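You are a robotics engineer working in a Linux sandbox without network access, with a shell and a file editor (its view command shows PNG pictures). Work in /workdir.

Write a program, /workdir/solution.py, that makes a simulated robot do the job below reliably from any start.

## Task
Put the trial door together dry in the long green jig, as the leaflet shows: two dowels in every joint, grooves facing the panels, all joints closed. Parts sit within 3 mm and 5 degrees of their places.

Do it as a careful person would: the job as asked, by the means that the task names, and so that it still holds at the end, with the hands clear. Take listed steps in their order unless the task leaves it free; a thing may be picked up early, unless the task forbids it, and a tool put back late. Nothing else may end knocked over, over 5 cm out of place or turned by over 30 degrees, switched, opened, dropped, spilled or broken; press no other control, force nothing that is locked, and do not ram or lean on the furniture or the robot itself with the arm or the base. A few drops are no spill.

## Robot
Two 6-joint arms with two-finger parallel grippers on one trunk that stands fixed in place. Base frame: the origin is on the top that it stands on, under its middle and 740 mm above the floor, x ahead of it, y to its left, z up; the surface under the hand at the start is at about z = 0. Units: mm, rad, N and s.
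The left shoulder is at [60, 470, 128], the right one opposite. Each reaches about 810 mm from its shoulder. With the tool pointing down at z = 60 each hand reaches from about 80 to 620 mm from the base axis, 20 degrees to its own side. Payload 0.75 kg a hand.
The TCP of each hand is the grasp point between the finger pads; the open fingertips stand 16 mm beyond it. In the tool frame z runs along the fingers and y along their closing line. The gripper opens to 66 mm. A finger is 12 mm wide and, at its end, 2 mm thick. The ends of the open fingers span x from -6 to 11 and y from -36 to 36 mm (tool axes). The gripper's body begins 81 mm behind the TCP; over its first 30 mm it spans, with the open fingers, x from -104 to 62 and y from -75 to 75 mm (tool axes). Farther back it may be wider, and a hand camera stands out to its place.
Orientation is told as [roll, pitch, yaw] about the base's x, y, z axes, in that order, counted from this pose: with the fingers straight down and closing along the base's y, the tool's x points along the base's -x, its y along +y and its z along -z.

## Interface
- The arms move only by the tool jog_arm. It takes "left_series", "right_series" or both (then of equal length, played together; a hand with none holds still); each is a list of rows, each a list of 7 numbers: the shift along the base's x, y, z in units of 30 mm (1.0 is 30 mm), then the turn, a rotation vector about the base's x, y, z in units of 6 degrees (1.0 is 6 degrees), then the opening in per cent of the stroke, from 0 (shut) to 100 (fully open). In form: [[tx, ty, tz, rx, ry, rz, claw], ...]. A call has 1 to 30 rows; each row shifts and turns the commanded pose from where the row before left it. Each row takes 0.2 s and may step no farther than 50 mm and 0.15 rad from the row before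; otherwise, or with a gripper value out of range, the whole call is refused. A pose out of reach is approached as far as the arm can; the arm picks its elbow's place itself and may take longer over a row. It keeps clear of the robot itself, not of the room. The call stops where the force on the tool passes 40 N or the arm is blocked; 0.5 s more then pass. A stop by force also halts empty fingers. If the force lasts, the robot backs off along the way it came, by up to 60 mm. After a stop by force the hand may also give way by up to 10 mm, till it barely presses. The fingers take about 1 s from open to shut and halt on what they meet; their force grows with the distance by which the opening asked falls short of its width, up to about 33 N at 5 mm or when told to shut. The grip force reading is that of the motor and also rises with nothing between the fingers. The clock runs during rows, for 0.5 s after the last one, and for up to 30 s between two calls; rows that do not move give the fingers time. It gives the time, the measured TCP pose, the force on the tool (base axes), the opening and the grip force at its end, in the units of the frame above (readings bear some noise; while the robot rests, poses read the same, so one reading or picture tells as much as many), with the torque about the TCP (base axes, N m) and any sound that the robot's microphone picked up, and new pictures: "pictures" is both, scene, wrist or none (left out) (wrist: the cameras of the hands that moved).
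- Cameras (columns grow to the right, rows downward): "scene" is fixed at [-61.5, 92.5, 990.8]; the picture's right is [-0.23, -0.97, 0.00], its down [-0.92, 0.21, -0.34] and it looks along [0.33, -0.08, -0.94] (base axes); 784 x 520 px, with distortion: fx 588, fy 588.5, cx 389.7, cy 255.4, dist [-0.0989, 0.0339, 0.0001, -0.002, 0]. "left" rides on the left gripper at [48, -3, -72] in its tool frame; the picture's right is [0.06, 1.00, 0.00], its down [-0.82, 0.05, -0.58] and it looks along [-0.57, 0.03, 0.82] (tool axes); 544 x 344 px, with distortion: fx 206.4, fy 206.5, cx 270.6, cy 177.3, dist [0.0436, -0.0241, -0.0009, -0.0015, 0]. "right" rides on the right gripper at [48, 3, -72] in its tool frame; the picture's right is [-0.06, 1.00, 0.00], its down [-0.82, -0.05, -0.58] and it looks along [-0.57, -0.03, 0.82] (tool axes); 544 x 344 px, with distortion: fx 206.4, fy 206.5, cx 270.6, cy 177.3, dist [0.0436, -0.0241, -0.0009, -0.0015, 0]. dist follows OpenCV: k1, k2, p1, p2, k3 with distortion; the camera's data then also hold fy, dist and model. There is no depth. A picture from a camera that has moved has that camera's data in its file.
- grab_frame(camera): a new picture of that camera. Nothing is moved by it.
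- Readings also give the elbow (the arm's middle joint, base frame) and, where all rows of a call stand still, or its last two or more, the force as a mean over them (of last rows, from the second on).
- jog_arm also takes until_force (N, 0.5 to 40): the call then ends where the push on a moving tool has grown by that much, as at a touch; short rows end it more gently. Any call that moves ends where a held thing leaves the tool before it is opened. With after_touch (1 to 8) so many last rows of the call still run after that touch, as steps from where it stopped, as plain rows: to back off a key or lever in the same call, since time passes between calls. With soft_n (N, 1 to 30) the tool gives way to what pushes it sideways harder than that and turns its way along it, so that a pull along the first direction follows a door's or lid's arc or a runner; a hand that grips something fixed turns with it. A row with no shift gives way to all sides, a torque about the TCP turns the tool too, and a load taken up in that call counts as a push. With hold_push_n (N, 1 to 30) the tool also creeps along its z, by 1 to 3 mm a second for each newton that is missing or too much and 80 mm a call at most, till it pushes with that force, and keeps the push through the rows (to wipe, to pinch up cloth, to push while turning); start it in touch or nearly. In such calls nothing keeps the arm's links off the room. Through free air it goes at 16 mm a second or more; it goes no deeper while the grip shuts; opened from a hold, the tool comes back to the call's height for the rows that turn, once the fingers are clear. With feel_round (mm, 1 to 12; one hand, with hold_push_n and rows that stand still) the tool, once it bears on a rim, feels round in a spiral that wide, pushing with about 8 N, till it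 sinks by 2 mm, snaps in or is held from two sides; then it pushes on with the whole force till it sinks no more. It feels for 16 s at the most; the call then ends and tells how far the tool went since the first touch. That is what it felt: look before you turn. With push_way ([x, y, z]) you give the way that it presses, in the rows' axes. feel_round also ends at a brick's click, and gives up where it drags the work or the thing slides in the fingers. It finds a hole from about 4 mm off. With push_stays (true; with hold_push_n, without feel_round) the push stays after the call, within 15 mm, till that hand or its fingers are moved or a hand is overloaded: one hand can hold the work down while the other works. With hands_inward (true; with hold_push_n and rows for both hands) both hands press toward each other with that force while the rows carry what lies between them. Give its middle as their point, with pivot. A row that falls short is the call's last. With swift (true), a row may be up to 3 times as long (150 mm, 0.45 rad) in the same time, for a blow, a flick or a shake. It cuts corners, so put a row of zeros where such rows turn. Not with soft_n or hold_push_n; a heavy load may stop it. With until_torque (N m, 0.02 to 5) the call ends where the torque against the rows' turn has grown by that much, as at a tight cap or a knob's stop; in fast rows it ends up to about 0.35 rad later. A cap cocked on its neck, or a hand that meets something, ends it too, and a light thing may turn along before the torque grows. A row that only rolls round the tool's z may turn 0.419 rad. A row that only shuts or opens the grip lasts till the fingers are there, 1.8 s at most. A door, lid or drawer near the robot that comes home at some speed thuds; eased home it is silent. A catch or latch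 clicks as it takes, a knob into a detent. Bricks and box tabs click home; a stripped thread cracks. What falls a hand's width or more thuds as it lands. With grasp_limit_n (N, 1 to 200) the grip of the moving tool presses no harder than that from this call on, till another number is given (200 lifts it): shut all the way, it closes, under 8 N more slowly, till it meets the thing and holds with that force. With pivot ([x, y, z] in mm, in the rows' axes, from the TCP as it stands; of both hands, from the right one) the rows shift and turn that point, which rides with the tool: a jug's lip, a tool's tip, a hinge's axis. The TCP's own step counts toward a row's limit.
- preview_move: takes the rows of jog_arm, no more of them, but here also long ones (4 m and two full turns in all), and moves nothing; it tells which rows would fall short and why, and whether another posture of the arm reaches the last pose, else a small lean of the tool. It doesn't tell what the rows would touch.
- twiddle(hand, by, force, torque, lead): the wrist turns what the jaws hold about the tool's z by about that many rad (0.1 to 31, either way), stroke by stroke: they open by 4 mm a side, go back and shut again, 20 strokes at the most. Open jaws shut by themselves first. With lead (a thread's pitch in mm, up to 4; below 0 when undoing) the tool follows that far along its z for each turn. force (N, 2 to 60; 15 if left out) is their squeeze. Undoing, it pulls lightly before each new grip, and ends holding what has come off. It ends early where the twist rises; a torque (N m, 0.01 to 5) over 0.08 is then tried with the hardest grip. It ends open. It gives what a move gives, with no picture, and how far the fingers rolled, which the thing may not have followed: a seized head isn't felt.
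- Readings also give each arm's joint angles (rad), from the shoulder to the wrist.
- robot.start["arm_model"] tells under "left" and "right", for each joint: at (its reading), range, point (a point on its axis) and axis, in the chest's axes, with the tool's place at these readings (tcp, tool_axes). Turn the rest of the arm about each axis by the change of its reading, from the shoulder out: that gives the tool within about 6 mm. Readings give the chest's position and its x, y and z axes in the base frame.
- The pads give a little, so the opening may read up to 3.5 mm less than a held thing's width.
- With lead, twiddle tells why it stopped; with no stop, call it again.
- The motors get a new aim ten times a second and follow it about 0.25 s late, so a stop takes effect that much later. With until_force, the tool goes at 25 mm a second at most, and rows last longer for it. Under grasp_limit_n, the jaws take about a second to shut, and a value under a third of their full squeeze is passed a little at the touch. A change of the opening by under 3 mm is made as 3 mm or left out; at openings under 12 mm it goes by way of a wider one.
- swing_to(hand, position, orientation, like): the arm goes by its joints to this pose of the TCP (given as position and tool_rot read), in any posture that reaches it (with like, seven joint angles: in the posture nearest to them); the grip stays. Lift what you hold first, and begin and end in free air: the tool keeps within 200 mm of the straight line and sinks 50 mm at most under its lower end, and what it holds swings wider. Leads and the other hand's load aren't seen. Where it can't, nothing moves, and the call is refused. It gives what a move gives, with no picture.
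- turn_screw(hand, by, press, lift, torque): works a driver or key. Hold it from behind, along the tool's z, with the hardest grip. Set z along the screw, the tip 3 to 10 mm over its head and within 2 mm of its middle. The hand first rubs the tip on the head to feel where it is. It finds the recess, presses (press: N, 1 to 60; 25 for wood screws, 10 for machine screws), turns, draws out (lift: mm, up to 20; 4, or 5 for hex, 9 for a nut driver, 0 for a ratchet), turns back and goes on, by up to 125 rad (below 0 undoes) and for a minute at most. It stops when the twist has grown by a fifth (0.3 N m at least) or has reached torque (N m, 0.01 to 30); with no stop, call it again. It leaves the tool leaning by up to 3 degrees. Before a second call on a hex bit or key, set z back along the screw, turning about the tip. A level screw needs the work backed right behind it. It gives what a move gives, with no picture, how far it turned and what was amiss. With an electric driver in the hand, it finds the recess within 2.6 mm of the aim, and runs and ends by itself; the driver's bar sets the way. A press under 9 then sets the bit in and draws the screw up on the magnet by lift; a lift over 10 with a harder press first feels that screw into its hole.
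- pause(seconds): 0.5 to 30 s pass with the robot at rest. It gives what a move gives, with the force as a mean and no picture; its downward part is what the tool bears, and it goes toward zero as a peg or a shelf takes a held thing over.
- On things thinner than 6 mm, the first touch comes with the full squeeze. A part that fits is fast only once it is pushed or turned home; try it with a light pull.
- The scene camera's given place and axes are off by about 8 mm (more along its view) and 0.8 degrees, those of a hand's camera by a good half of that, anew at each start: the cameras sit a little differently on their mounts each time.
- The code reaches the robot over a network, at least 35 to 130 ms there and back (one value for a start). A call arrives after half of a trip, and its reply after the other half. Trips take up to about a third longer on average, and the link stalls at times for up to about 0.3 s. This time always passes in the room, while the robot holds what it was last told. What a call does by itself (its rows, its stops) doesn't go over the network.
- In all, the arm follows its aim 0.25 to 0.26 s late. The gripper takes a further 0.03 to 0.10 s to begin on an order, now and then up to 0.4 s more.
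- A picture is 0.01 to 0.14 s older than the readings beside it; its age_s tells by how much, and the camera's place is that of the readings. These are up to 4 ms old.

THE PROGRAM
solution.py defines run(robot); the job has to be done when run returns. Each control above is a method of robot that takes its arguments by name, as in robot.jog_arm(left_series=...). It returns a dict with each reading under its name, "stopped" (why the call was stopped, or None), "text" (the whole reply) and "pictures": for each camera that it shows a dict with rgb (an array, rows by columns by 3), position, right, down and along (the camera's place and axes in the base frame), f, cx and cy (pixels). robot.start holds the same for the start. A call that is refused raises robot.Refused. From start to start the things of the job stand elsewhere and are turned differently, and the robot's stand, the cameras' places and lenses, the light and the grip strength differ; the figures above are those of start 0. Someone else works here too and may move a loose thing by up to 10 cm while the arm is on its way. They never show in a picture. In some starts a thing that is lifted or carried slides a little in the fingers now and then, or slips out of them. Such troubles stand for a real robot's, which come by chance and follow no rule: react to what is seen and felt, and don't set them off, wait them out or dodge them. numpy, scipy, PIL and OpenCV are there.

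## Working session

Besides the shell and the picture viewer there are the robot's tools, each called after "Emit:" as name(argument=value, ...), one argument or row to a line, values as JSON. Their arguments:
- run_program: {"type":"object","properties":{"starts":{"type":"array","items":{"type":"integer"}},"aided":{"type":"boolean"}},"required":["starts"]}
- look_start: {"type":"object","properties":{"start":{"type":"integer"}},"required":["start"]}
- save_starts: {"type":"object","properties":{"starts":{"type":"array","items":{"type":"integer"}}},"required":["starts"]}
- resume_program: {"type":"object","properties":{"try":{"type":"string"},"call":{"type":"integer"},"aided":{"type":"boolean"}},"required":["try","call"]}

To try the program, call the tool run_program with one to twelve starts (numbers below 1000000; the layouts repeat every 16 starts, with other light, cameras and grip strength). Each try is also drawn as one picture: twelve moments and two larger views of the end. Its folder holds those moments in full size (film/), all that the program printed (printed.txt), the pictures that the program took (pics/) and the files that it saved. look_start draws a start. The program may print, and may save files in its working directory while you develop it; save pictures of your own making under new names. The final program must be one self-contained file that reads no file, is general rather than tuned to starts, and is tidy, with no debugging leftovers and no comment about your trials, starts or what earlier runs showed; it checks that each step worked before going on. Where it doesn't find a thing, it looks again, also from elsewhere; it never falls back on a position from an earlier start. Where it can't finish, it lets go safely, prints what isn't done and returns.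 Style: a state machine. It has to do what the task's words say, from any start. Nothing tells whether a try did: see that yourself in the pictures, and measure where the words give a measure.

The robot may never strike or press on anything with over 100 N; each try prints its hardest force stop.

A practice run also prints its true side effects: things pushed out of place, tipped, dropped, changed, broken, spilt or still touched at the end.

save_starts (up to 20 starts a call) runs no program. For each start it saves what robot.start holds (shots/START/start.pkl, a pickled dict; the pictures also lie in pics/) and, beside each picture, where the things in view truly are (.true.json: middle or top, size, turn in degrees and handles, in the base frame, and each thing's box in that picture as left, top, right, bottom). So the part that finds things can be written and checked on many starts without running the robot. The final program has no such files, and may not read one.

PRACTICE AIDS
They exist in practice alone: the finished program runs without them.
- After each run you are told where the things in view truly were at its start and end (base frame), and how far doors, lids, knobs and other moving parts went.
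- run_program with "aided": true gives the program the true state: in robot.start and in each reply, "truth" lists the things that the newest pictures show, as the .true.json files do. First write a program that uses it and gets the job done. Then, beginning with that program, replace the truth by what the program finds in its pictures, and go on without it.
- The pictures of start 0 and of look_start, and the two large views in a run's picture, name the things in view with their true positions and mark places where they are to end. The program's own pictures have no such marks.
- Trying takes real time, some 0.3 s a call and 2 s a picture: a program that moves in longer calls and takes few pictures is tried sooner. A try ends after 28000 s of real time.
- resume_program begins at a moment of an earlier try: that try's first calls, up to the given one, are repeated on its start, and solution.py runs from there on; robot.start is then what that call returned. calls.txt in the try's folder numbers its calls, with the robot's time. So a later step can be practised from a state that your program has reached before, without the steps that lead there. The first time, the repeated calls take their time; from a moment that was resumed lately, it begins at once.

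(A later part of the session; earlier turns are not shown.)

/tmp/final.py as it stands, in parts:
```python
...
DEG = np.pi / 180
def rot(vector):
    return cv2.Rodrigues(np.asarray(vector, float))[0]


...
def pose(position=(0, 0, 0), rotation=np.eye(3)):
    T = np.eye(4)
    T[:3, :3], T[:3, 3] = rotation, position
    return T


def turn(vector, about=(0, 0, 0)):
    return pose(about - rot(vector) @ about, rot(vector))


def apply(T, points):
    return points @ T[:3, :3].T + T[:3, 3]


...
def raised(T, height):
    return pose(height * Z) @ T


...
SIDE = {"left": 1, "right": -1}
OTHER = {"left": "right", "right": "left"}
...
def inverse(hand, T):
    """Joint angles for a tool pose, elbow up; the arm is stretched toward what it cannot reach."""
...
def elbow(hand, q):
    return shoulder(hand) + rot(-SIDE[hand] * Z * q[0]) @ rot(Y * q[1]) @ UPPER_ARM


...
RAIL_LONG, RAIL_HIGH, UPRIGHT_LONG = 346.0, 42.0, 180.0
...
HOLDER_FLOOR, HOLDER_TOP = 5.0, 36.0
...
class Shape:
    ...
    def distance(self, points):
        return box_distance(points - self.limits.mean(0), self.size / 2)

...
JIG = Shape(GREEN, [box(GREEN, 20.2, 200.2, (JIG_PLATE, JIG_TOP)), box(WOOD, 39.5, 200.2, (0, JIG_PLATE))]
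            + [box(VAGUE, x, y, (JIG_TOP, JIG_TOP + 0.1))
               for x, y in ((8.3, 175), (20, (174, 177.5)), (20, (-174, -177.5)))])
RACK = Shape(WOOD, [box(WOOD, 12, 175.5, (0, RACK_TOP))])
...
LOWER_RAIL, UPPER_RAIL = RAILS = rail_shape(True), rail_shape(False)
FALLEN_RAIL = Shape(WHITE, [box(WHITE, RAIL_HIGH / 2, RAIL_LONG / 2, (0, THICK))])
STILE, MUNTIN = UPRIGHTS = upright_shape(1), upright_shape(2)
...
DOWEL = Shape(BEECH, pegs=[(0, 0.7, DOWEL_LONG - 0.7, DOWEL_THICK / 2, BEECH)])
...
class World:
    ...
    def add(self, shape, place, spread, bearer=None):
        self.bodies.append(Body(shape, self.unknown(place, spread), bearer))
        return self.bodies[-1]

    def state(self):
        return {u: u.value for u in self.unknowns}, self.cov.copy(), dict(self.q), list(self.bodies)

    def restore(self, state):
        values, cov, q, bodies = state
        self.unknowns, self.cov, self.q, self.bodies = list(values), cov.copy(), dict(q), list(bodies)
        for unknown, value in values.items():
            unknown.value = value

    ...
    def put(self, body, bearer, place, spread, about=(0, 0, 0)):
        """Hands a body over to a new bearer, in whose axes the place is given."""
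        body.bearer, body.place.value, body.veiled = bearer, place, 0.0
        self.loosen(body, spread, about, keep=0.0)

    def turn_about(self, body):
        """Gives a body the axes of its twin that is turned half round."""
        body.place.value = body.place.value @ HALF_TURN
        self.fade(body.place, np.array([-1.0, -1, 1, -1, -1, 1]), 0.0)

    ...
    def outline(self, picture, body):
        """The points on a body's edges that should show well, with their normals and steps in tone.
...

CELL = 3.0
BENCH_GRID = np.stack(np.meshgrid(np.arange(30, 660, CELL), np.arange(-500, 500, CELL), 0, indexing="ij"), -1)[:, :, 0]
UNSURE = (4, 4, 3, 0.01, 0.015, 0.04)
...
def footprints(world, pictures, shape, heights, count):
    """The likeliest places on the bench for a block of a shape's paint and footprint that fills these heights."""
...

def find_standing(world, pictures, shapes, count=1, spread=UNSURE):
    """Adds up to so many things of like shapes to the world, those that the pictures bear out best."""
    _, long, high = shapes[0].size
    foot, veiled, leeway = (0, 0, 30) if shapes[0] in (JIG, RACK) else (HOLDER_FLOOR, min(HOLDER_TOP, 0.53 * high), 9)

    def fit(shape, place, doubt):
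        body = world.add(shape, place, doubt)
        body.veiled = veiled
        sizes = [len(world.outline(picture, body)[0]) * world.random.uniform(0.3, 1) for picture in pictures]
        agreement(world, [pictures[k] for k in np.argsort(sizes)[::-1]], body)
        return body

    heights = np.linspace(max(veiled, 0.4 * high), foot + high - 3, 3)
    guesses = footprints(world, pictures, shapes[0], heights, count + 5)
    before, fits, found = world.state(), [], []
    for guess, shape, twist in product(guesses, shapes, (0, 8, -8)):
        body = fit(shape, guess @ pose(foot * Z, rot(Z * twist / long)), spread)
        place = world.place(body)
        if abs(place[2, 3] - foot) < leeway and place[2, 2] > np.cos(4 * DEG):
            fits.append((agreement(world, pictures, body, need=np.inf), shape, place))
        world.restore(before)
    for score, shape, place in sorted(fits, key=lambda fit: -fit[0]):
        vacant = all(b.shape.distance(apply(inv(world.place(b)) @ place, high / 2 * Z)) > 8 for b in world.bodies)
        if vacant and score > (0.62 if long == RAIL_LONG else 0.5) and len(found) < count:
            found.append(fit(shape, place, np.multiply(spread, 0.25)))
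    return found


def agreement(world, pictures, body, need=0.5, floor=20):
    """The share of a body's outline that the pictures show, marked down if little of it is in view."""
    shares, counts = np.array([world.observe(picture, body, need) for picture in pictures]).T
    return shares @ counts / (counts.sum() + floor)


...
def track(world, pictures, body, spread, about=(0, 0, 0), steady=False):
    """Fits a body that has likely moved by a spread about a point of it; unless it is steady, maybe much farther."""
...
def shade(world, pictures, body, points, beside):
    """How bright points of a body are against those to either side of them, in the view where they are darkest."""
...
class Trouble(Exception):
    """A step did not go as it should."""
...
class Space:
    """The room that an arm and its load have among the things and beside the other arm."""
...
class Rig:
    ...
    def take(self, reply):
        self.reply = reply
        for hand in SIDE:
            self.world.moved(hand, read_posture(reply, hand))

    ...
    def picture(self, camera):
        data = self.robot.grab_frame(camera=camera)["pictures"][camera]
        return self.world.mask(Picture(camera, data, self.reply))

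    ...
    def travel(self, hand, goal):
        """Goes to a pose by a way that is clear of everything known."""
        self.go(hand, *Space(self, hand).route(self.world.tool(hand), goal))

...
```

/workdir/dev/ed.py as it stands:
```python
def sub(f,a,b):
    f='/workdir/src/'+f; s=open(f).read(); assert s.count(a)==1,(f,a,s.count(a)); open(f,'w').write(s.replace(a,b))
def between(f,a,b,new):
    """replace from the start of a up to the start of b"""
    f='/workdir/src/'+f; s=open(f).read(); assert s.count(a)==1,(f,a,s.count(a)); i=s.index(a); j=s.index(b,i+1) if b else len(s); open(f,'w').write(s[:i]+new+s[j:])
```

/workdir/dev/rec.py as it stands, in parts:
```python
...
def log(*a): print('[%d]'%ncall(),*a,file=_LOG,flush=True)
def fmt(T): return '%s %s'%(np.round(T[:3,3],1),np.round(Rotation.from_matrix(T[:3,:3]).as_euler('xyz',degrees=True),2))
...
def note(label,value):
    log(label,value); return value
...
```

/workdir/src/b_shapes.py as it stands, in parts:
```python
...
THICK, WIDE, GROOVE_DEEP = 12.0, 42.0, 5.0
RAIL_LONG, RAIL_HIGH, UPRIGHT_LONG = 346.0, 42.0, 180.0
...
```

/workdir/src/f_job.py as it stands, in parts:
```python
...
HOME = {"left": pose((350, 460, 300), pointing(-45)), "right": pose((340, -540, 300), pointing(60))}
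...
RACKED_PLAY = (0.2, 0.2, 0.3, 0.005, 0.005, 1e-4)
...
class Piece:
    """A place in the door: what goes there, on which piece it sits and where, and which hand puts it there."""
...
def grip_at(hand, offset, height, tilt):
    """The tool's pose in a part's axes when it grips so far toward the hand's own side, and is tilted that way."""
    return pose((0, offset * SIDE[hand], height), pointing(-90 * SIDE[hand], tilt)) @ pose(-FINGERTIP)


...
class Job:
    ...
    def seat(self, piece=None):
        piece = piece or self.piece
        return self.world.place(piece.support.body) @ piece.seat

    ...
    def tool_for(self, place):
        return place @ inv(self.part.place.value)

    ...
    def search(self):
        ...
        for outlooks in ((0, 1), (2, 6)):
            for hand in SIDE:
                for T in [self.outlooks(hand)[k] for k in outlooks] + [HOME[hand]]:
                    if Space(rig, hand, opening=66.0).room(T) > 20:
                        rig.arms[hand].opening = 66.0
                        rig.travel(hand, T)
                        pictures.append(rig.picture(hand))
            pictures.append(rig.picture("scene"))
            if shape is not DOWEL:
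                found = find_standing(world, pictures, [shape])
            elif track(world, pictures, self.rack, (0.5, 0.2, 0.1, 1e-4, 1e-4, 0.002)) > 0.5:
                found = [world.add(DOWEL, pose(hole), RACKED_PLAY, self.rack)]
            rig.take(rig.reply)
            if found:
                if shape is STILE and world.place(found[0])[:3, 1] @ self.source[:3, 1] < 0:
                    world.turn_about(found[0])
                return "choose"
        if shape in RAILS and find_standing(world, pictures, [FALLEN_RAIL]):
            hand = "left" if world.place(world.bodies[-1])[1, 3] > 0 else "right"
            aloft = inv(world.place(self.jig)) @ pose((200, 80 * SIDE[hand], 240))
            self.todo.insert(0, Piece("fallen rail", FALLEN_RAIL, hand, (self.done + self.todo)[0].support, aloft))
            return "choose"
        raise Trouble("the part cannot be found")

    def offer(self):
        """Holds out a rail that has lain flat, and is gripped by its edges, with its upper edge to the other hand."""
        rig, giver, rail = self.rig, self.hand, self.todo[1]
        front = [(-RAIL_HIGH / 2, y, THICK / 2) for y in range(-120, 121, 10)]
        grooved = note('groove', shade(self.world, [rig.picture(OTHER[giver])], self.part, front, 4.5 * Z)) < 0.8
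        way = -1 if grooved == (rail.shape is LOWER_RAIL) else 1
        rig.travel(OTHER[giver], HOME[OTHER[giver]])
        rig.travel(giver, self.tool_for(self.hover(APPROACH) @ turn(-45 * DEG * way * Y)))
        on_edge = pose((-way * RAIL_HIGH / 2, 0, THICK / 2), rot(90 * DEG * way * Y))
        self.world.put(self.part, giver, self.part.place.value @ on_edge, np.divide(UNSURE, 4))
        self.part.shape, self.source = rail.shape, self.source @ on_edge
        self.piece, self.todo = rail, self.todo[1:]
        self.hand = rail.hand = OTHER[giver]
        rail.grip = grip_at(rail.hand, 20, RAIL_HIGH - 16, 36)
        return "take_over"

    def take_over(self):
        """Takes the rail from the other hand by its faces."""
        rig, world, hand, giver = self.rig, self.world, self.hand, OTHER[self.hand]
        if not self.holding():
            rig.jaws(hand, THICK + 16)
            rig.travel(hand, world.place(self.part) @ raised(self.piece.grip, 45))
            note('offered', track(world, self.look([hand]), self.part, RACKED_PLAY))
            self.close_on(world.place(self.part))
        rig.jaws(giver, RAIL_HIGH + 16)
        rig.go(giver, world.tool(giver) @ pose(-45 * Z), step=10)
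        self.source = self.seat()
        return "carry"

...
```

```bash
cd /workdir && cat src/e_motion.py; cat dev/go1.py
```

```text
# ------------------------------------------------------------------------------------ motion

class Trouble(Exception):
    """A step did not go as it should."""


# What stands fixed round the station, as poses and half sizes: the camera's post, the walls on the left
# and behind the bench, and the two leaflets as far forward as they may lean.
FIXTURES = [(pose((0, 0, 400)), (25, 25, 400)), (pose((300, 700, 400)), (900, 90, 900)),
            (pose((760, 0, 400)), (90, 1200, 900))]
FIXTURES += [(pose((465, y, 0), rot(Y * 31 * DEG)) @ pose((50, 0, 150)), (50, 290, 150)) for y in (40, -780)]
ROW_UNITS = np.repeat([30, 6 * DEG], 3)
LEVERS = np.array([450, 450, 350, 220, 220, 180])  # about how far the hand goes as each joint turns


def joint_line(start, end, step):
    return list(np.linspace(start, end, int(norm((end - start) * LEVERS) / step) + 2)[1:])


class Space:
    """The room that an arm and its load have among the things and beside the other arm."""

    def __init__(self, rig, hand, floor=36.0, ignore=(), other_poses=(), opening=None):
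        world, other = rig.world, OTHER[hand]
        self.hand, self.floor, self.opening = hand, floor, opening or max(rig.width(hand), rig.arms[hand].opening)
        boxes = FIXTURES + [(world.place(b) @ pose(b.shape.limits.mean(0)), b.shape.size / 2)
                            for b in world.bodies if b.bearer != hand and b not in ignore]
        self.frames, self.halves = inv([T for T, _ in boxes]), np.array([half for _, half in boxes])
        self.other = np.vstack([arm_balls(other, inverse(other, T), rig.width(other))
                                for T in other_poses or [world.tool(other)]])
        self.load = np.zeros((0, 4))
        for body in world.bodies:
            if body.bearer == hand:
                radius, (low, high) = body.shape.size[0] / 2, body.shape.limits
                grid = [np.linspace(a + radius, b - radius, 1 + int((b - a) / 18)) for a, b in zip(low, high)]
                centres = apply(body.place.value, np.stack(np.meshgrid(*grid), -1).reshape(-1, 3))
                self.load = np.c_[centres, np.full(len(centres), radius)]

    def gaps(self, T, spare=0.0):
        """The arm's gap to each obstacle at a pose of the tool; the last is far below zero if it is out of reach."""
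        q = inverse(self.hand, T)
        balls = np.vstack([arm_balls(self.hand, q, self.opening), np.c_[apply(T, self.load[:, :3]), self.load[:, 3]]])
        centres, radii = balls[:, :3], balls[:, 3]
        local = centres @ self.frames[:, :3, :3].transpose(0, 2, 1) + self.frames[:, None, :3, 3]
        things = box_distance(local, self.halves[:, None])
        arm = (cdist(centres, self.other[:, :3]) - self.other[:, 3]).min(1) - 10
        gaps = (np.vstack([things, arm, centres[:, 2] - self.floor]) - radii).min(1)
        return np.append(gaps, 1000 if comfortable(self.hand, q, spare) else -1000)

    def room(self, T, spare=0.0):
        return self.gaps(T, spare).min()

    def route(self, start, goal, margin=18.0):
        """Waypoints of a short way that keeps a margin, which may shrink toward what is near the way's ends."""
        random, ends = np.random.default_rng(0), [(T, self.gaps(T)) for T in (start, goal)]

        def free(q):
            T, wanted = forward(self.hand, q)[0], margin
            for end, gaps in ends:
                way = span(T, end)
                wanted = np.minimum(wanted, np.r_[gaps[:-1] - 2 + 0.08 * way, gaps[-1] if way < 50 else margin])
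            return np.allclose(inverse(self.hand, T), q) and (self.gaps(T) >= wanted).all()

        def grow(tree, aim):
            branch = min(tree, key=lambda path: norm((path[-1] - aim) * LEVERS))
            steps = list(takewhile(free, joint_line(branch[-1], aim, 12)))
            tree += [branch + steps[:count] for count in (len(steps) // 2, len(steps)) if count]
            return branch + steps

        roots = np.array([inverse(self.hand, T) for T in (start, goal)])
        trees, aim, paths = [[[root]] for root in roots], roots[1], [None, None]
        for attempt in range(1500):
            first = attempt % 2
            paths[first] = grow(trees[first], aim)
            paths[1 - first] = grow(trees[1 - first], paths[first][-1])
            if np.allclose(paths[0][-1], paths[1][-1]):
                break
            share = np.clip(random.uniform(-0.5, 1.5), 0, 1)
            aim = (1 - share, share) @ roots + random.normal(0, random.choice((25, 60, 150)), 6) / LEVERS
        else:
            raise Trouble("there is no free way")
        way = paths[0] + paths[1][-2::-1]
        for _ in range(80 * bool(attempt)):
            a, b = sorted(random.choice(len(way), 2, replace=False))
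            shortcut = joint_line(way[a], way[b], 12)
            if len(shortcut) < b - a and all(map(free, random.permutation(shortcut))):
                way[a + 1:b + 1] = shortcut
        return [forward(self.hand, q)[0] for q in way[:0:-2][::-1]]


class Arm:
    """The commanded state of an arm, and the dead band that friction gives each of its joints."""

    # The middle and the half width of the bands, and what each mm of lever of the hand's weight adds to them.
    MIDDLE = DEG * np.array([(0, 0.21, -0.04, 0.03, -0.07, 0), (0, -0.00344, -0.00084, -0.0054, -0.0031, 0)])
    HALF = DEG * np.array([(0.125, 0.16, 0.22, 0.155, 0.225, 0.12), (0, 0.0021, 0.00085, 0.0004, 0.0005, 0)])
    SCATTER = np.repeat([0.38, 0.13 * DEG], 3)  # of the pose that a call ends at
    GIVE = DEG / np.array([3000, 4000, 7000, 1800, 2800, 1000])  # of each joint, for a torque of 1 N mm

    def __init__(self, hand, reply):
        self.hand, self.aim, self.opening = hand, read_pose(reply, hand), 66.0

    def lead(self, q, ways):
        """By how much the command has to lead joints that move these ways, or that are to stay put."""
        lever = -effects(self.hand, q, -100 * Z)[2]
        return self.MIDDLE[0] + self.MIDDLE[1] * lever + np.sign(ways) * (self.HALF[0] + self.HALF[1] * abs(lever))

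    def commands(self, q, postures, strain=0.0):
        """Commanded poses that take the joints through postures and ease them to rest; a strain makes them push."""
        aims, ways = [self.aim], np.zeros(6)
        for count, posture in enumerate(postures, 1):
            change = posture - q
            moves = np.abs(change) > np.where(change * ways > 0, 0.0, 0.02 * DEG)
            q, ways = q + change * moves, np.where(moves, change, ways)
            command = q + self.lead(q, ways) + strain * min(count / 3, 1)
            aims += straight(aims[-1], forward(self.hand, command)[0], 31)
        almost = shifted(aims[-1], 0.07 * difference(aims[-2], aims[-1]))
        return [*aims[1:-1], almost, aims[-1], aims[-1], aims[-1]]

    def rows(self, aims):
        rows = []
        for aim in aims:
            step = np.round(difference(aim, self.aim) / ROW_UNITS, 3)
            rows.append([*map(float, step), float(np.clip(self.opening / 0.66, 0, 100))])
            self.aim = shifted(self.aim, step * ROW_UNITS)
        return rows


class Rig:
    """The robot, moved in true poses: its errors, as far as the world knows them, are allowed for."""

    def __init__(self, robot):
        self.robot, self.reply = robot, robot.start
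        self.arms = {h: Arm(h, self.reply) for h in SIDE}
        told = {name: Picture(name, data, self.reply).told for name, data in self.reply["pictures"].items()}
        self.world = World(told["scene"], {h: inv(read_pose(self.reply, h)) @ told[h] for h in SIDE},
                           {h: read_posture(self.reply, h) for h in SIDE})

    def take(self, reply):
        self.reply = reply
        for hand in SIDE:
            self.world.moved(hand, read_posture(reply, hand))

    def width(self, hand):
        return self.reply[hand + "_grip_width"]

    def force(self, hand):
        return np.array(self.reply.get(hand + "_mean force", self.reply[hand + "_ft_force"]))

    def picture(self, camera):
        data = self.robot.grab_frame(camera=camera)["pictures"][camera]
        return self.world.mask(Picture(camera, data, self.reply))

    def play(self, aims):
        """Sends commanded poses, one for each row.  Tells whether the call was cut short."""
        count = max(map(len, aims.values()))
        for first in range(0, count, 30):
            series = {h + "_series": self.arms[h].rows((a + a[-1:] * count)[first:min(first + 30, count)])
                      for h, a in aims.items()}
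            self.take(self.robot.jog_arm(**series))
            if self.reply["stopped"] or "out of reach" in self.reply["text"]:
                for hand in SIDE:
                    self.arms[hand].aim = read_pose(self.reply, hand)
                return True
        return False

    def swing(self, hand, command):
        """Gives the joints a command outright, which leaves the commanded pose exactly known."""
        aim = forward(hand, command)[0]
        angles = Rotation.from_matrix(aim[:3, :3] @ TOOL_DOWN).as_euler("xyz")
        self.take(self.robot.swing_to(hand=hand, position=aim[:3, 3].tolist(), orientation=angles.tolist(),
                                      like=np.insert(command, 2, 0).tolist()))
        self.arms[hand].aim = aim

    def relax(self, hand):
        """Lets an arm stay where it is without pushing."""
        q = self.world.q[hand]
        try:
            self.swing(hand, q + self.arms[hand].lead(q, 0))
        except self.robot.Refused:
            log('  RELAX REFUSED')
            self.play({hand: self.arms[hand].commands(q, [q])})

    def drive(self, aims):
        if self.play(aims):
            for hand in SIDE:
                self.relax(hand)
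            raise Trouble("a move was cut short")

    def follow(self, paths):
        """Takes one arm or both through lists of joint readings."""
        self.drive({hand: self.arms[hand].commands(self.world.q[hand], path) for hand, path in paths.items()})

    def line(self, hand, waypoints, step=24.0):
        """Joint readings along straight lines through true poses."""
        poses = [self.world.tool(hand)]
        for goal in waypoints:
            poses += straight(poses[-1], goal, step)
        return np.array([inverse(hand, T) - self.world.joint_error(hand) for T in poses[1:]])

    def go(self, hand, *waypoints, step=24.0):
        self.follow({hand: self.line(hand, waypoints, step)})

    def travel(self, hand, goal):
        """Goes to a pose by a way that is clear of everything known."""
        self.go(hand, *Space(self, hand).route(self.world.tool(hand), goal))

    def effects(self, hand, point):
        return effects(hand, self.world.q[hand] + self.world.joint_error(hand), point)

    def nudge(self, hand, goal, point, limits):
        """A fine move by only those joints that are worth their scatter, judged at a point of the tool."""
        wanted = np.r_[difference(goal @ pose(point), self.world.tool(hand) @ pose(point)) / limits, np.zeros(6)]
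        gains = np.r_[self.effects(hand, point) / np.reshape(limits, (6, 1)), np.eye(6) / (6 * DEG)]
        scatter = np.minimum(norm(inv(self.effects(hand, 0 * Z)) * Arm.SCATTER, axis=1), 0.2 * DEG)
        choices = []
        for used in list(product((0, 1), repeat=6))[1:]:
            change = np.linalg.lstsq(gains * used, wanted, rcond=1e-9)[0] * used
            left = np.abs(gains @ change - wanted)
            choices.append((norm(np.maximum(left, 8 * left - 4))**2 + norm(gains * used * scatter)**2, change))
        q, change = self.world.q[hand], min(choices, key=lambda choice: choice[0])[1]
        self.follow({hand: joint_line(q, q + change, 8)})

    def bring(self, hand, goal, point, leeway):
        """Moves an empty hand straight to a pose, till a point of it is within so much of its place."""
        self.go(hand, goal, step=7)
        for _ in range(5):
            if (np.abs(apply(goal, point) - apply(self.world.tool(hand), point)) < leeway).all():
                return
            self.nudge(hand, goal, point, (*leeway, 0.025, 0.025, 0.025))

    def sink(self, hand, point, depth):
        """Joint readings that lower a point of the tool by the shoulder alone, so that it cannot stray."""
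        q = self.world.q[hand]
        return joint_line(q, q - np.eye(6)[1] * depth / self.effects(hand, point)[2, 1], 3)

    def steer(self, hand, point, shift):
        """Joint readings that shift a point of the tool a little by the shoulder and the wrist, which rub least."""
        joints = np.eye(6)[:, [1, 3, 4, 5]]
        gains = self.effects(hand, point)[[0, 1, 2, 5]] @ joints
        return self.world.q[hand] + joints @ np.linalg.solve(gains, [*shift, 0])

    def stroke(self, hand, path, point, sway=(), force=0.0, pace=1.0, slack=False):
        """Commands to follow a path in touch and bear down; a slack stroke does not insist on the path's start.

        Meanwhile a point of the tool sways along x and y, and about z and y, by as many of these as are given.
        """
        gains, sway = self.effects(hand, point), np.pad(sway, (0, 4 - len(sway)))
        moves = np.vstack([np.pad(inv(gains[[0, 1, 5], 3:]).T, ((0, 0), (3, 0))), inv(gains)[:, 4]])
        path = [*path] + [path[-1]] * (26 - len(path) if sway.any() else 3 * bool(force))
        k = np.arange(1, len(path) + 1)[:, None]
        figure = np.sin(pace * k * (1.1, 0.75, 0.55, 1.1)) * np.minimum(np.minimum(k, k[::-1] - 1) / 6, 1) * sway
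        start = path[0] if slack else self.world.q[hand]
        return self.arms[hand].commands(start, path + figure @ moves, -gains[2] * Arm.GIVE * force)

    def sweep(self, hand, *stroke, **how):
        self.drive({hand: self.stroke(hand, *stroke, **how)})

    def jaws(self, hand, opening):
        self.arms[hand].opening = opening
        self.drive({hand: [self.arms[hand].aim] * 3})


class Touch:
    """A hand's fingertips on a point of a seated part, which belongs at a level and leans by so much."""

    def __init__(self, rig, hand, tip, level, lean):
        self.rig, self.hand, self.tip, self.lean, self.way_out = rig, hand, tip, lean, None
        self.drift = np.array([level / 250, 0])  # by which a hand strays as it presses
        self.aim = np.append(apply(rig.world.tool(hand), tip)[:2] - lean, level)

    def off(self):
        return apply(self.rig.world.tool(self.hand), self.tip) - self.aim

    def stroke(self, sway, force):
        """Commands for a round of pressing, which also steers the door toward plumb."""
        off = self.off()[:2]
        self.drift = np.clip(self.drift + 0.2 * (off - self.lean), -2, 2) * any(sway)
        self.lean = self.lean - np.clip(0.6 * self.lean, -1.5, 1.5)
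        shift = np.append(-np.clip(0.6 * off, -1.5, 1.5) - self.drift, -0.5)
        return self.rig.stroke(self.hand, [self.rig.steer(self.hand, self.tip, shift)], self.tip, sway, force)


class Hold(Touch):
    """A hand that bears on a part with its grip or its palm, and keeps over its pose when the part is home."""

    def __init__(self, rig, hand, tip, home, way_out=None):
        self.rig, self.hand, self.tip, self.home, self.way_out = rig, hand, tip, home, way_out
        self.drift, self.aim = np.zeros(2), apply(home, tip)

    def stroke(self, sway, force):
        off = self.off()
        self.drift = np.clip(self.drift + 0.3 * np.clip(off[:2], -1.5, 1.5), -2, 2)
        goal = pose([*-self.drift, off[2] - 0.5]) @ self.home
        return self.rig.stroke(self.hand, self.rig.line(self.hand, [goal]), self.tip, sway, force + 5, slack=True)

_leaflet=leaflet
leaflet=lambda *a:_leaflet(*a)[:1]
_hoist=Job.hoist
LAID=[]
def lay(self):
    """practice only: lays the rail flat once"""
    if LAID or self.visits['search']: return _hoist(self)
    LAID.append(1); rig,hand=self.rig,self.hand
    way=1 if int(abs(rig.robot.start['left_ft_force'][0])*10)%2 else -1
    rig.go(hand,raised(self.world.tool(hand),36),step=6)
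    rig.go(hand,self.tool_for(self.source@pose(5*Z)@turn(way*21*DEG*Y)),step=6)
    rig.jaws(hand,66.); rig.go(hand,raised(self.world.tool(hand),60))
    raise Trouble('laid flat')
Job.hoist=lay
@recorded
def run(robot):
    job=Job(robot)
    try: job.run()
    finally:
        print('state',job.state,job.piece and job.piece.name,'done',len(job.done))
```

```bash
cd /workdir && cat dev/ed.py dev/mk.py | head -60; cat > /tmp/meet.py <<'EOF'
import glob
src=''.join(open(f).read() for f in sorted(glob.glob('/workdir/src/[a-z]_*.py')))
exec(src)
np.set_printoptions(precision=0,suppress=True,linewidth=200)
low, high = np.array([(26, -120, 15, -165), (150, 120, 121, 165)])
def spare(hand,T):
    q=inverse(hand,T)[2:]/DEG
    return min((q-low).min(),(high-q).min(), (502-elbow(hand,inverse(hand,T))[1]))
res=[]
for x,y,z,roll in product((180,200,230,260,290),(0,40,80,120),(160,200,240,280),(35,45)):
    worst=99
    for giver,way,tilt in product(SIDE,(1,-1),(0,15,30)):
        taker=OTHER[giver]
        place=pose((x,y*SIDE[giver],z+33))@turn(-roll*DEG*way*Y)
        T=place@grip_at(giver,0,3,tilt)
        on_edge = pose((-way * RAIL_HIGH / 2, 0, THICK / 2), rot(90 * DEG * way * Y))
        U=place@on_edge@grip_at(taker,20,RAIL_HIGH-16,36)
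        U2=place@on_edge@raised(grip_at(taker,20,RAIL_HIGH-16,36),45)
        worst=min(worst,spare(giver,T),spare(giver,T@pose(-45*Z)),spare(taker,U),spare(taker,U2))
    res.append((round(worst,1),x,y,z,roll))
for r in sorted(res)[::-1][:25]: print(r)
print([r for r in res if r[1:4]==(200,80,240)])
EOF
python3 /tmp/meet.py
```

```text
def sub(f,a,b):
    f='/workdir/src/'+f; s=open(f).read(); assert s.count(a)==1,(f,a,s.count(a)); open(f,'w').write(s.replace(a,b))
def between(f,a,b,new):
    """replace from the start of a up to the start of b"""
    f='/workdir/src/'+f; s=open(f).read(); assert s.count(a)==1,(f,a,s.count(a)); i=s.index(a); j=s.index(b,i+1) if b else len(s); open(f,'w').write(s[:i]+new+s[j:])
"""mk.py script [try call]: builds solution.py from src, the recorder and a dev script."""
import sys,glob,pickle,base64
s=''.join(open(f).read() for f in sorted(glob.glob('/workdir/src/[a-z]_*.py')))
if len(sys.argv)>1:
    s+=open('/workdir/dev/rec.py').read()+open(sys.argv[1]).read()
if len(sys.argv)>2:
    ck=pickle.loads(b''.join(open(f,'rb').read() for f in sorted(glob.glob(f'/workdir/runs/{sys.argv[2]}/ck.*'))))[1]; n=int(sys.argv[3])
    s+='\nRESUME=(%d,%r)\n'%(n,base64.b64encode(ck[n]))
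open('/workdir/solution.py','w').write(s); compile(s,'solution','exec')
(np.float64(2.4), 180, 80, 160, 45)
(np.float64(2.4), 180, 40, 160, 35)
(np.float64(-0.6), 200, 80, 160, 45)
(np.float64(-0.7), 230, 80, 160, 35)
(np.float64(-1.2), 180, 80, 160, 35)
(np.float64(-1.3), 200, 80, 160, 35)
(np.float64(-1.3), 180, 40, 160, 45)
(np.float64(-1.4), 200, 40, 160, 35)
(np.float64(-4.3), 180, 80, 200, 45)
(np.float64(-5.3), 180, 80, 200, 35)
(np.float64(-5.4), 200, 80, 200, 35)
(np.float64(-5.7), 200, 40, 160, 45)
(np.float64(-5.9), 230, 80, 160, 45)
(np.float64(-7.3), 260, 80, 160, 35)
(np.float64(-7.8), 200, 80, 200, 45)
(np.float64(-8.9), 180, 40, 200, 35)
(np.float64(-11.2), 230, 80, 200, 35)
(np.float64(-11.3), 180, 80, 240, 35)
(np.float64(-11.7), 180, 40, 200, 45)
(np.float64(-12.6), 180, 80, 240, 45)
(np.float64(-14.7), 290, 40, 160, 35)
(np.float64(-14.7), 290, 0, 200, 35)
(np.float64(-14.7), 290, 0, 160, 45)
(np.float64(-14.7), 290, 0, 160, 35)
(np.float64(-14.7), 260, 40, 160, 45)
[(np.float64(-18.6), 200, 80, 240, 35), (np.float64(-18.8), 200, 80, 240, 45)]
```

```bash
cd /workdir && cat >> /tmp/meet.py <<'EOF'
print()
for giver,way,tilt in product(SIDE,(1,-1),(0,15,30)):
    res=[]
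    for x,y,z,roll in product((180,220,260),(80,),(190,230,270),(35,45)):
        taker=OTHER[giver]
        place=pose((x,y*SIDE[giver],z))@turn(-roll*DEG*way*Y)
        T=place@grip_at(giver,0,3,tilt)
        on_edge = pose((-way * RAIL_HIGH / 2, 0, THICK / 2), rot(90 * DEG * way * Y))
        U=place@on_edge@grip_at(taker,20,RAIL_HIGH-16,36)
        U2=place@on_edge@raised(grip_at(taker,20,RAIL_HIGH-16,36),45)
        res.append((round(min(spare(giver,T),spare(giver,T@pose(-45*Z)),spare(taker,U),spare(taker,U2))),x,z,roll))
    print(giver,way,tilt,sorted(res)[::-1][:8])
EOF
python3 /tmp/meet.py | tail -13; dev/lr 064_start69 0 200 150 | grep -v nudge | head -80
```

```text
left 1 0 [(30, 180, 190, 45), (30, 180, 190, 35), (29, 220, 190, 45), (27, 220, 190, 35), (24, 180, 230, 45), (24, 180, 230, 35), (20, 220, 230, 45), (19, 180, 270, 45)]
left 1 15 [(39, 180, 190, 45), (38, 180, 190, 35), (31, 180, 230, 45), (31, 180, 230, 35), (29, 220, 190, 45), (27, 220, 190, 35), (21, 180, 270, 35), (20, 220, 230, 45)]
left 1 30 [(9, 260, 190, 35), (9, 180, 190, 45), (8, 260, 190, 45), (5, 220, 190, 45), (1, 220, 190, 35), (1, 180, 230, 45), (-1, 260, 230, 45), (-1, 180, 190, 35)]
left -1 0 [(7, 180, 190, 35), (3, 180, 190, 45), (2, 220, 190, 35), (-1, 180, 230, 35), (-3, 220, 190, 45), (-4, 180, 230, 45), (-6, 260, 190, 35), (-8, 220, 230, 35)]
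left -1 15 [(24, 180, 190, 35), (19, 220, 190, 35), (19, 180, 190, 45), (18, 180, 230, 35), (15, 260, 190, 35), (14, 220, 190, 45), (13, 220, 230, 35), (13, 180, 230, 45)]
left -1 30 [(33, 180, 230, 35), (32, 180, 190, 35), (29, 220, 230, 35), (29, 180, 190, 45), (28, 180, 270, 35), (28, 180, 230, 45), (27, 220, 190, 35), (25, 260, 230, 35)]
right 1 0 [(30, 180, 190, 45), (30, 180, 190, 35), (29, 220, 190, 45), (27, 220, 190, 35), (24, 180, 230, 45), (24, 180, 230, 35), (20, 220, 230, 45), (19, 180, 270, 45)]
right 1 15 [(39, 180, 190, 45), (38, 180, 190, 35), (31, 180, 230, 45), (31, 180, 230, 35), (29, 220, 190, 45), (27, 220, 190, 35), (21, 180, 270, 35), (20, 220, 230, 45)]
right 1 30 [(31, 180, 230, 45), (31, 180, 230, 35), (30, 180, 190, 35), (28, 220, 190, 45), (28, 180, 190, 45), (26, 220, 190, 35), (21, 180, 270, 35), (20, 220, 230, 45)]
right -1 0 [(7, 180, 190, 35), (3, 180, 190, 45), (2, 220, 190, 35), (-1, 180, 230, 35), (-3, 220, 190, 45), (-4, 180, 230, 45), (-6, 260, 190, 35), (-8, 220, 230, 35)]
right -1 15 [(24, 180, 190, 35), (19, 220, 190, 35), (19, 180, 190, 45), (18, 180, 230, 35), (15, 260, 190, 35), (14, 220, 190, 45), (13, 220, 230, 35), (13, 180, 230, 45)]
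right -1 30 [(33, 180, 230, 35), (32, 180, 190, 35), (29, 220, 230, 35), (29, 180, 190, 45), (28, 180, 270, 35), (28, 180, 230, 45), (27, 220, 190, 35), (25, 260, 230, 35)]
[0] ## survey None t=0
[6] fit [ 79. 400.4 36.1] [316.1 43.1 -3.4] [ 0.05 -0.24 179.04] 89
[6] fit [ 79. 400.4 36.1] [ 315. -173. 0.] [ 0. 0. 179.44] 46
[6] fit [ 79. 400.4 36.1] [ 315. -173. 0.] [ 0. 0. -179.41] 45
[6] fit [ 24. 351. 20.] [216.7 45.4 0. ] [ -0. -0. 179.02] 71
[27] calibrated 0.86
[27] calibrated 0.8
[27] rack 0.7889908256880734
[27] scene 0.8512443438914027
[27] fit [ 12. 346. 42.] [455. 18.8 3. ] [ 0.01 2.52 175.45] 92
[27] fit [ 12. 346. 42.] [ 365.8 -195.4 5.9] [ 0.37 0.21 90.7 ] 87
[27] fit [ 12. 346. 42.] [511.4 42.8 0.8] [ 0.02 -0.45 3.55] 53
[27] fit [ 12. 346. 42.] [468.5 204.1 2.7] [ -0.24 1.17 175.59] 51
[27] fit [ 12. 346. 42.] [468.6 205. 4.2] [ -0.06 1.17 175.44] 50
[27] fit [ 12. 346. 42.] [ 183.2 -198.5 6.7] [-0.05 0.18 90.84] 50
[27] fit [ 12. 346. 42.] [468.5 204.4 4. ] [ -0.12 1.31 175.46] 50
[27] fit [ 12. 346. 42.] [ 183.1 -198.5 6.7] [-0.06 0.18 90.87] 50
[27] fit [ 12. 346. 42.] [ 182.6 -198.5 6.6] [-0.09 0.18 90.89] 50
[27] fit [ 12. 346. 42.] [ 551.3 -193.3 5.7] [-0.26 0.45 90.76] 49
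[27] fit [ 12. 346. 42.] [ 553.4 -193.6 6.3] [ 0.04 0.35 90.65] 48
[27] fit [ 12. 346. 42.] [ 553.3 -193.4 5.8] [ 0.07 0.4 90.68] 47
[27] fit [ 12. 346. 42.] [507.5 42.2 -1.8] [-0.06 -0.54 3.29] 45
[27] fit [ 12. 346. 42.] [468.8 204.7 1.5] [ -0.08 0.33 175.49] 45
[27] fit [ 12. 42. 180.05] [259.7 387.1 6.6] [ -0.01 -0.3 -179.63] 90
[27] fit [ 12. 42. 180.05] [409. 388.4 5.7] [-0.05 0.38 0.4 ] 90
[27] fit [ 12. 42. 180.05] [333.8 386.8 6.6] [-0.32 0.43 -0.47] 88
[27] fit [ 5. 118. 189.] [ 350.5 -264.2 5. ] [ 0.36 1.17 90.74] 83
[27] fit [ 5. 118. 189.] [ 352.1 -320.8 4. ] [ 0.09 -1.1 90.45] 67
[31] fit [ 12. 42. 180.05] [411.1 388.5 4. ] [-0.06 0.29 0.81] 92
[31] fit [ 12. 42. 180.05] [259.9 387.3 6.4] [ 0.1 -0.36 -179.56] 91
[31] fit [ 12. 42. 180.05] [335. 386.7 6.4] [ 0.44 -0.33 -179.91] 87
[31] bores [0.28 0.99] ends [[0.35, 1.0], [0.63, 0.99], [0.32, 0.51]]
[31] jig [318.3 53.1 -1.4] [0. 0.23 0.49] [array([ 0.37, 0.26, -0.3 , -2.24, 1.69, -2.21]), array([ 0.93, -0.23, 0.63, -0.58, -2.48, 1.82])]
[31] [ 24. 351. 42.3] [-100.1 -0.1 0.6] [ 0.04 -0.37 0.04]
[ 12. 346. 42.] [137.5 -35.5 4.7] [ -0.04 2.86 174.84]
[ 12. 346. 42.] [ 45.6 -248.6 7.5] [ 0.13 0.24 90.04]
[ 5. 118. 189.] [ 29.7 -317.3 6.4] [ 0.12 1.13 90.06]
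[ 5. 118. 189.] [ 30.7 -374.4 6.2] [-0.11 -1.14 90.01]
[ 12. 42. 180.05] [ 95.2 334.9 6.5] [-0.18 0.13 -0.16]
[ 12. 42. 180.05] [-55.4 334.8 7.6] [ 0.11 -0.12 179.97]
[ 12. 42. 180.05] [ 19.9 333.5 7.7] [ 0.45 -0.1 179.62]
[31] ## choose None t=84
[31] grip left 13 0 9 4.1 83
[31] ## reach bottom rail t=84
[34] look [0.9 0. ]
[34] look part 0.96
[34] ## grasp bottom rail t=102
[41] width 11.5 26.0
[41] ## hoist bottom rail t=118
[45] TROUBLE hoist laid flat
[45] ## let_go bottom rail t=128
[47] ## search bottom rail t=132
[60] fit [ 12. 346. 42.] [440.7 19.4 -0.7] [ -0.32 -0.73 175.17] 63
[60] fit [ 12. 346. 42.] [507.5 52.6 0.8] [-0.1 -0.56 3.38] 46
[60] ## choose bottom rail t=159
[60] grip left 13 0 9 4.1 82
[60] ## reach bottom rail t=159
[63] look [0.91 0. ]
[63] wider 346.0 5 0.24
[63] look part 0.24
[63] TROUBLE reach the part is not where it was
[63] ## search bottom rail t=180
[77] fit [ 12. 346. 42.] [442.7 20.1 -3.9] [ -0.3 -0.08 175.11] 64
[77] fit [ 12. 346. 42.] [506.9 51.1 -0.6] [-0.1 -0.58 3.11] 47
[77] fit [ 12. 346. 42.] [508.7 55.3 0.7] [-0.07 -0.52 2.98] 45
[77] ## choose bottom rail t=214
[77] grip left 13 0 9 4.1 82
[77] ## reach bottom rail t=214
[80] look [0.91 0. ]
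[80] wider 346.0 5 0.25
[80] look part 0.25
[80] TROUBLE reach the part is not where it was
[80] ## search bottom rail t=232
[94] fit [ 12. 346. 42.] [441.7 19.2 -1.7] [ -0.1 -0.15 175.09] 61
[94] fit [ 12. 346. 42.] [441. 13.8 -0.9] [ -0.05 -0.17 175.05] 61
[94] fit [ 12. 346. 42.] [440.1 18.3 1.9] [ 0.32 -0.07 174.76] 58
[94] fit [ 12. 346. 42.] [439.5 9.3 0.8] [ -0.26 -0.76 175.18] 56
[94] fit [ 12. 346. 42.] [437.6 18.3 6.8] [ 0.16 -0.68 174.76] 53
[94] fit [ 12. 346. 42.] [437.1 8.3 5.8] [ 0.11 -0.68 174.78] 52
[109] fit [ 12. 346. 42.] [441.9 19.4 -2.4] [ -0.24 -0.16 175.09] 55
```

```bash
cd /workdir && cp -r src /tmp/src_064 && cat > /tmp/e.py <<'EOF'
exec(open('/workdir/dev/ed.py').read())
between('d_find.py','def find_standing(','def agreement(','''def find_standing(world, pictures, shapes, count=1, spread=UNSURE):
    """Adds up to so many things of these shapes to the world, those that the pictures bear out best."""
    foot, rim, leeway = (0, 0, 30) if shapes[0] in (JIG, RACK) else (HOLDER_FLOOR, HOLDER_TOP, 9)
    veils = {shape: min(rim, 0.53 * shape.size[2]) for shape in shapes}

    def fit(shape, place, doubt):
        body = world.add(shape, place, doubt)
        body.veiled = veils[shape]
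        sizes = [len(world.outline(picture, body)[0]) * world.random.uniform(0.3, 1) for picture in pictures]
        agreement(world, [pictures[k] for k in np.argsort(sizes)[::-1]], body)
        return body

    before, fits, found = world.state(), [], []
    for shape in shapes:
        _, long, high = shape.size
        heights = np.linspace(max(veils[shape], 0.4 * high), foot + high - 3, 3)
        for guess, twist in product(footprints(world, pictures, shape, heights, count + 5), (0, 8, -8)):
            body = fit(shape, guess @ pose(foot * Z, rot(Z * twist / long)), spread)
            place = world.place(body)
            if abs(place[2, 3] - foot) < leeway and place[2, 2] > np.cos(4 * DEG) and place[0, 3] < BENCH_DEEP:
                fits.append((agreement(world, pictures, body, need=np.inf), shape, place))
            world.restore(before)
    for score, shape, place in sorted(fits, key=lambda fit: -fit[0]):
        _, long, high = shape.size
        vacant = all(b.shape.distance(apply(inv(world.place(b)) @ place, high / 2 * Z)) > 8 for b in world.bodies)
        if vacant and score > 0.45: log('   fit', shape.size, fmt(place), int(score * 100))
        if vacant and score > (0.62 if long == RAIL_LONG else 0.5) and len(found) < count:
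            found.append(fit(shape, place, np.multiply(spread, 0.25)))
    return found


''')
sub('d_find.py','CELL = 3.0\n','BENCH_DEEP = 490.0  # what lies farther ahead belongs to the leaflet\nCELL = 3.0\n')
between('f_job.py','            if shape is not DOWEL:\n                found = find_standing','    def take_over(','''            if shape is not DOWEL:
                found = find_standing(world, pictures, [shape] + [FALLEN_RAIL] * (shape in RAILS))
            elif track(world, pictures, self.rack, (0.5, 0.2, 0.1, 1e-4, 1e-4, 0.002)) > 0.5:
                found = [world.add(DOWEL, pose(hole), RACKED_PLAY, self.rack)]
            rig.take(rig.reply)
            if found:
                break
        else:
            raise Trouble("the part cannot be found")
        place = world.place(found[0])
        if shape is STILE and place[:3, 1] @ self.source[:3, 1] < 0:
            world.turn_about(found[0])
        if found[0].shape is FALLEN_RAIL:
            hand = "left" if place[1, 3] > 0 else "right"
            aloft = inv(world.place(self.jig)) @ pose((185, 80 * SIDE[hand], 240))
            self.todo.insert(0, Piece("fallen rail", FALLEN_RAIL, hand, (self.done + self.todo)[0].support, aloft))
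        return "choose"

    def offer(self):
        """Holds out a rail that has lain flat, and is gripped by its edges, with its upper edge to the other hand."""
        rig, giver, taker, rail = self.rig, self.hand, OTHER[self.hand], self.todo[1]
        front = [(-RAIL_HIGH / 2, y, THICK / 2) for y in range(-120, 121, 10)]
        grooved = note('groove', shade(self.world, [rig.picture(taker)], self.part, front, 4.5 * Z)) < 0.8
        way = -1 if grooved == (rail.shape is LOWER_RAIL) else 1
        on_edge = pose((-way * RAIL_HIGH / 2, 0, THICK / 2), rot(90 * DEG * way * Y))
        rail.hand, rail.grip = taker, grip_at(taker, 20, RAIL_HIGH - 16, 36)
        grips = {giver: self.piece.grip, taker: on_edge @ rail.grip}
        spaces = {hand: Space(rig, hand, ignore=[self.part], other_poses=[HOME[OTHER[hand]]]) for hand in SIDE}

        def room(place):
            return min(spaces[hand].room(place @ grips[hand] @ pose(-back * Z), 3) for hand in SIDE for back in (0, 45))

        places = [raised(self.seat(), up) @ turn(-roll * DEG * way * Y) for up in (-55, -15, 25) for roll in (35, 45)]
        log('  offer', way, [round(room(place)) for place in places])
        rig.travel(taker, HOME[taker])
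        rig.travel(giver, self.tool_for(max(places, key=room)))
        self.world.put(self.part, giver, self.part.place.value @ on_edge, np.divide(UNSURE, 4))
        self.part.shape, self.source = rail.shape, self.source @ on_edge
        self.piece, self.todo, self.hand = rail, self.todo[1:], taker
        return "take_over"

''')
EOF
python3 /tmp/e.py && python3 dev/fin.py /tmp/final.py && sed -i 's/way\*21\*DEG/way*27*DEG/' dev/go1.py && python3 dev/mk.py dev/go1.py; grep -n "vacant" src/d_find.py
```

```text
undefined: set()
unused: set()
attributes never read: set()
2054 lines 106465 bytes
76:        vacant = all(b.shape.distance(apply(inv(world.place(b)) @ place, high / 2 * Z)) > 8 for b in world.bodies)
77:        if vacant and score > 0.45: log('   fit', shape.size, fmt(place), int(score * 100))
78:        if vacant and score > (0.62 if long == RAIL_LONG else 0.5) and len(found) < count:
```

```bash
cd /workdir && sed -i 's/way\*27\*DEG/way*25*DEG/' dev/go1.py && python3 dev/mk.py dev/go1.py
```

```text
(no output)
```

Emit:
run_program(
  starts=[64,66,67,68,69,70,71,72,73,75,76,77],
)

```text
start 64: the program ran to its end; ended at 268 s after 97 calls; force stops 0; side effects: none; picture: runs/065_start64/film.png
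truly, at the start (base frame, mm): 
truly, at the end (base frame, mm): 
The door is together.
state None bottom rail done 1

start 66: the program ran to its end; ended at 279 s after 98 calls; force stops 0; side effects: none; picture: runs/065_start66/film.png
truly, at the start (base frame, mm): 
truly, at the end (base frame, mm): 
The door is together.
state None bottom rail done 1

start 67: the program ran to its end; ended at 350 s after 120 calls; force stops 0; side effects: none; picture: runs/065_start67/film.png
truly, at the start (base frame, mm): 
truly, at the end (base frame, mm): 
The door is together.
state None bottom rail done 1

start 68: the program ran to its end; ended at 274 s after 97 calls; force stops 0; side effects: none; picture: runs/065_start68/film.png
truly, at the start (base frame, mm): 
truly, at the end (base frame, mm): 
The door is together.
state None bottom rail done 1

start 69: the program ran to its end; ended at 284 s after 99 calls; force stops 0; side effects: none; picture: runs/065_start69/film.png
truly, at the start (base frame, mm): 
truly, at the end (base frame, mm): 
The door is together.
state None bottom rail done 1

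start 70: the program ran to its end; ended at 193 s after 65 calls; force stops 0; side effects: none; picture: runs/065_start70/film.png
truly, at the start (base frame, mm): 
truly, at the end (base frame, mm): 
The door is together.
state None bottom rail done 1

start 71: the program ran to its end; ended at 356 s after 123 calls; force stops 0; side effects: none; picture: runs/065_start71/film.png
truly, at the start (base frame, mm): 
truly, at the end (base frame, mm): 
The door is together.
state None bottom rail done 1

start 72: the program ran to its end; ended at 349 s after 126 calls; force stops 0; side effects: none; picture: runs/065_start72/film.png
truly, at the start (base frame, mm): 
truly, at the end (base frame, mm): 
The door is together.
state None bottom rail done 1

start 73: the program ran to its end; ended at 681 s after 205 calls; force stops 0; side effects: none; picture: runs/065_start73/film.png
truly, at the start (base frame, mm): 
truly, at the end (base frame, mm): 
The door is together.
state None bottom rail done 1

start 75: the program ran to its end; ended at 404 s after 155 calls; force stops 0; side effects: none; picture: runs/065_start75/film.png
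truly, at the start (base frame, mm): 
truly, at the end (base frame, mm): 
The door is together.
state None bottom rail done 1

start 76: the program ran to its end; ended at 501 s after 164 calls; force stops 0; side effects: none; picture: runs/065_start76/film.png
truly, at the start (base frame, mm): 
truly, at the end (base frame, mm): 
Not done: fallen rail, fallen rail, fallen rail, fallen rail, fallen rail, fallen rail, bottom rail (the part is not where it was)
state None fallen rail done 0

start 77: the program ran to its end; ended at 279 s after 96 calls; force stops 0; side effects: none; picture: runs/065_start77/film.png
truly, at the start (base frame, mm): 
truly, at the end (base frame, mm): 
The door is together.
state None bottom rail done 1
```

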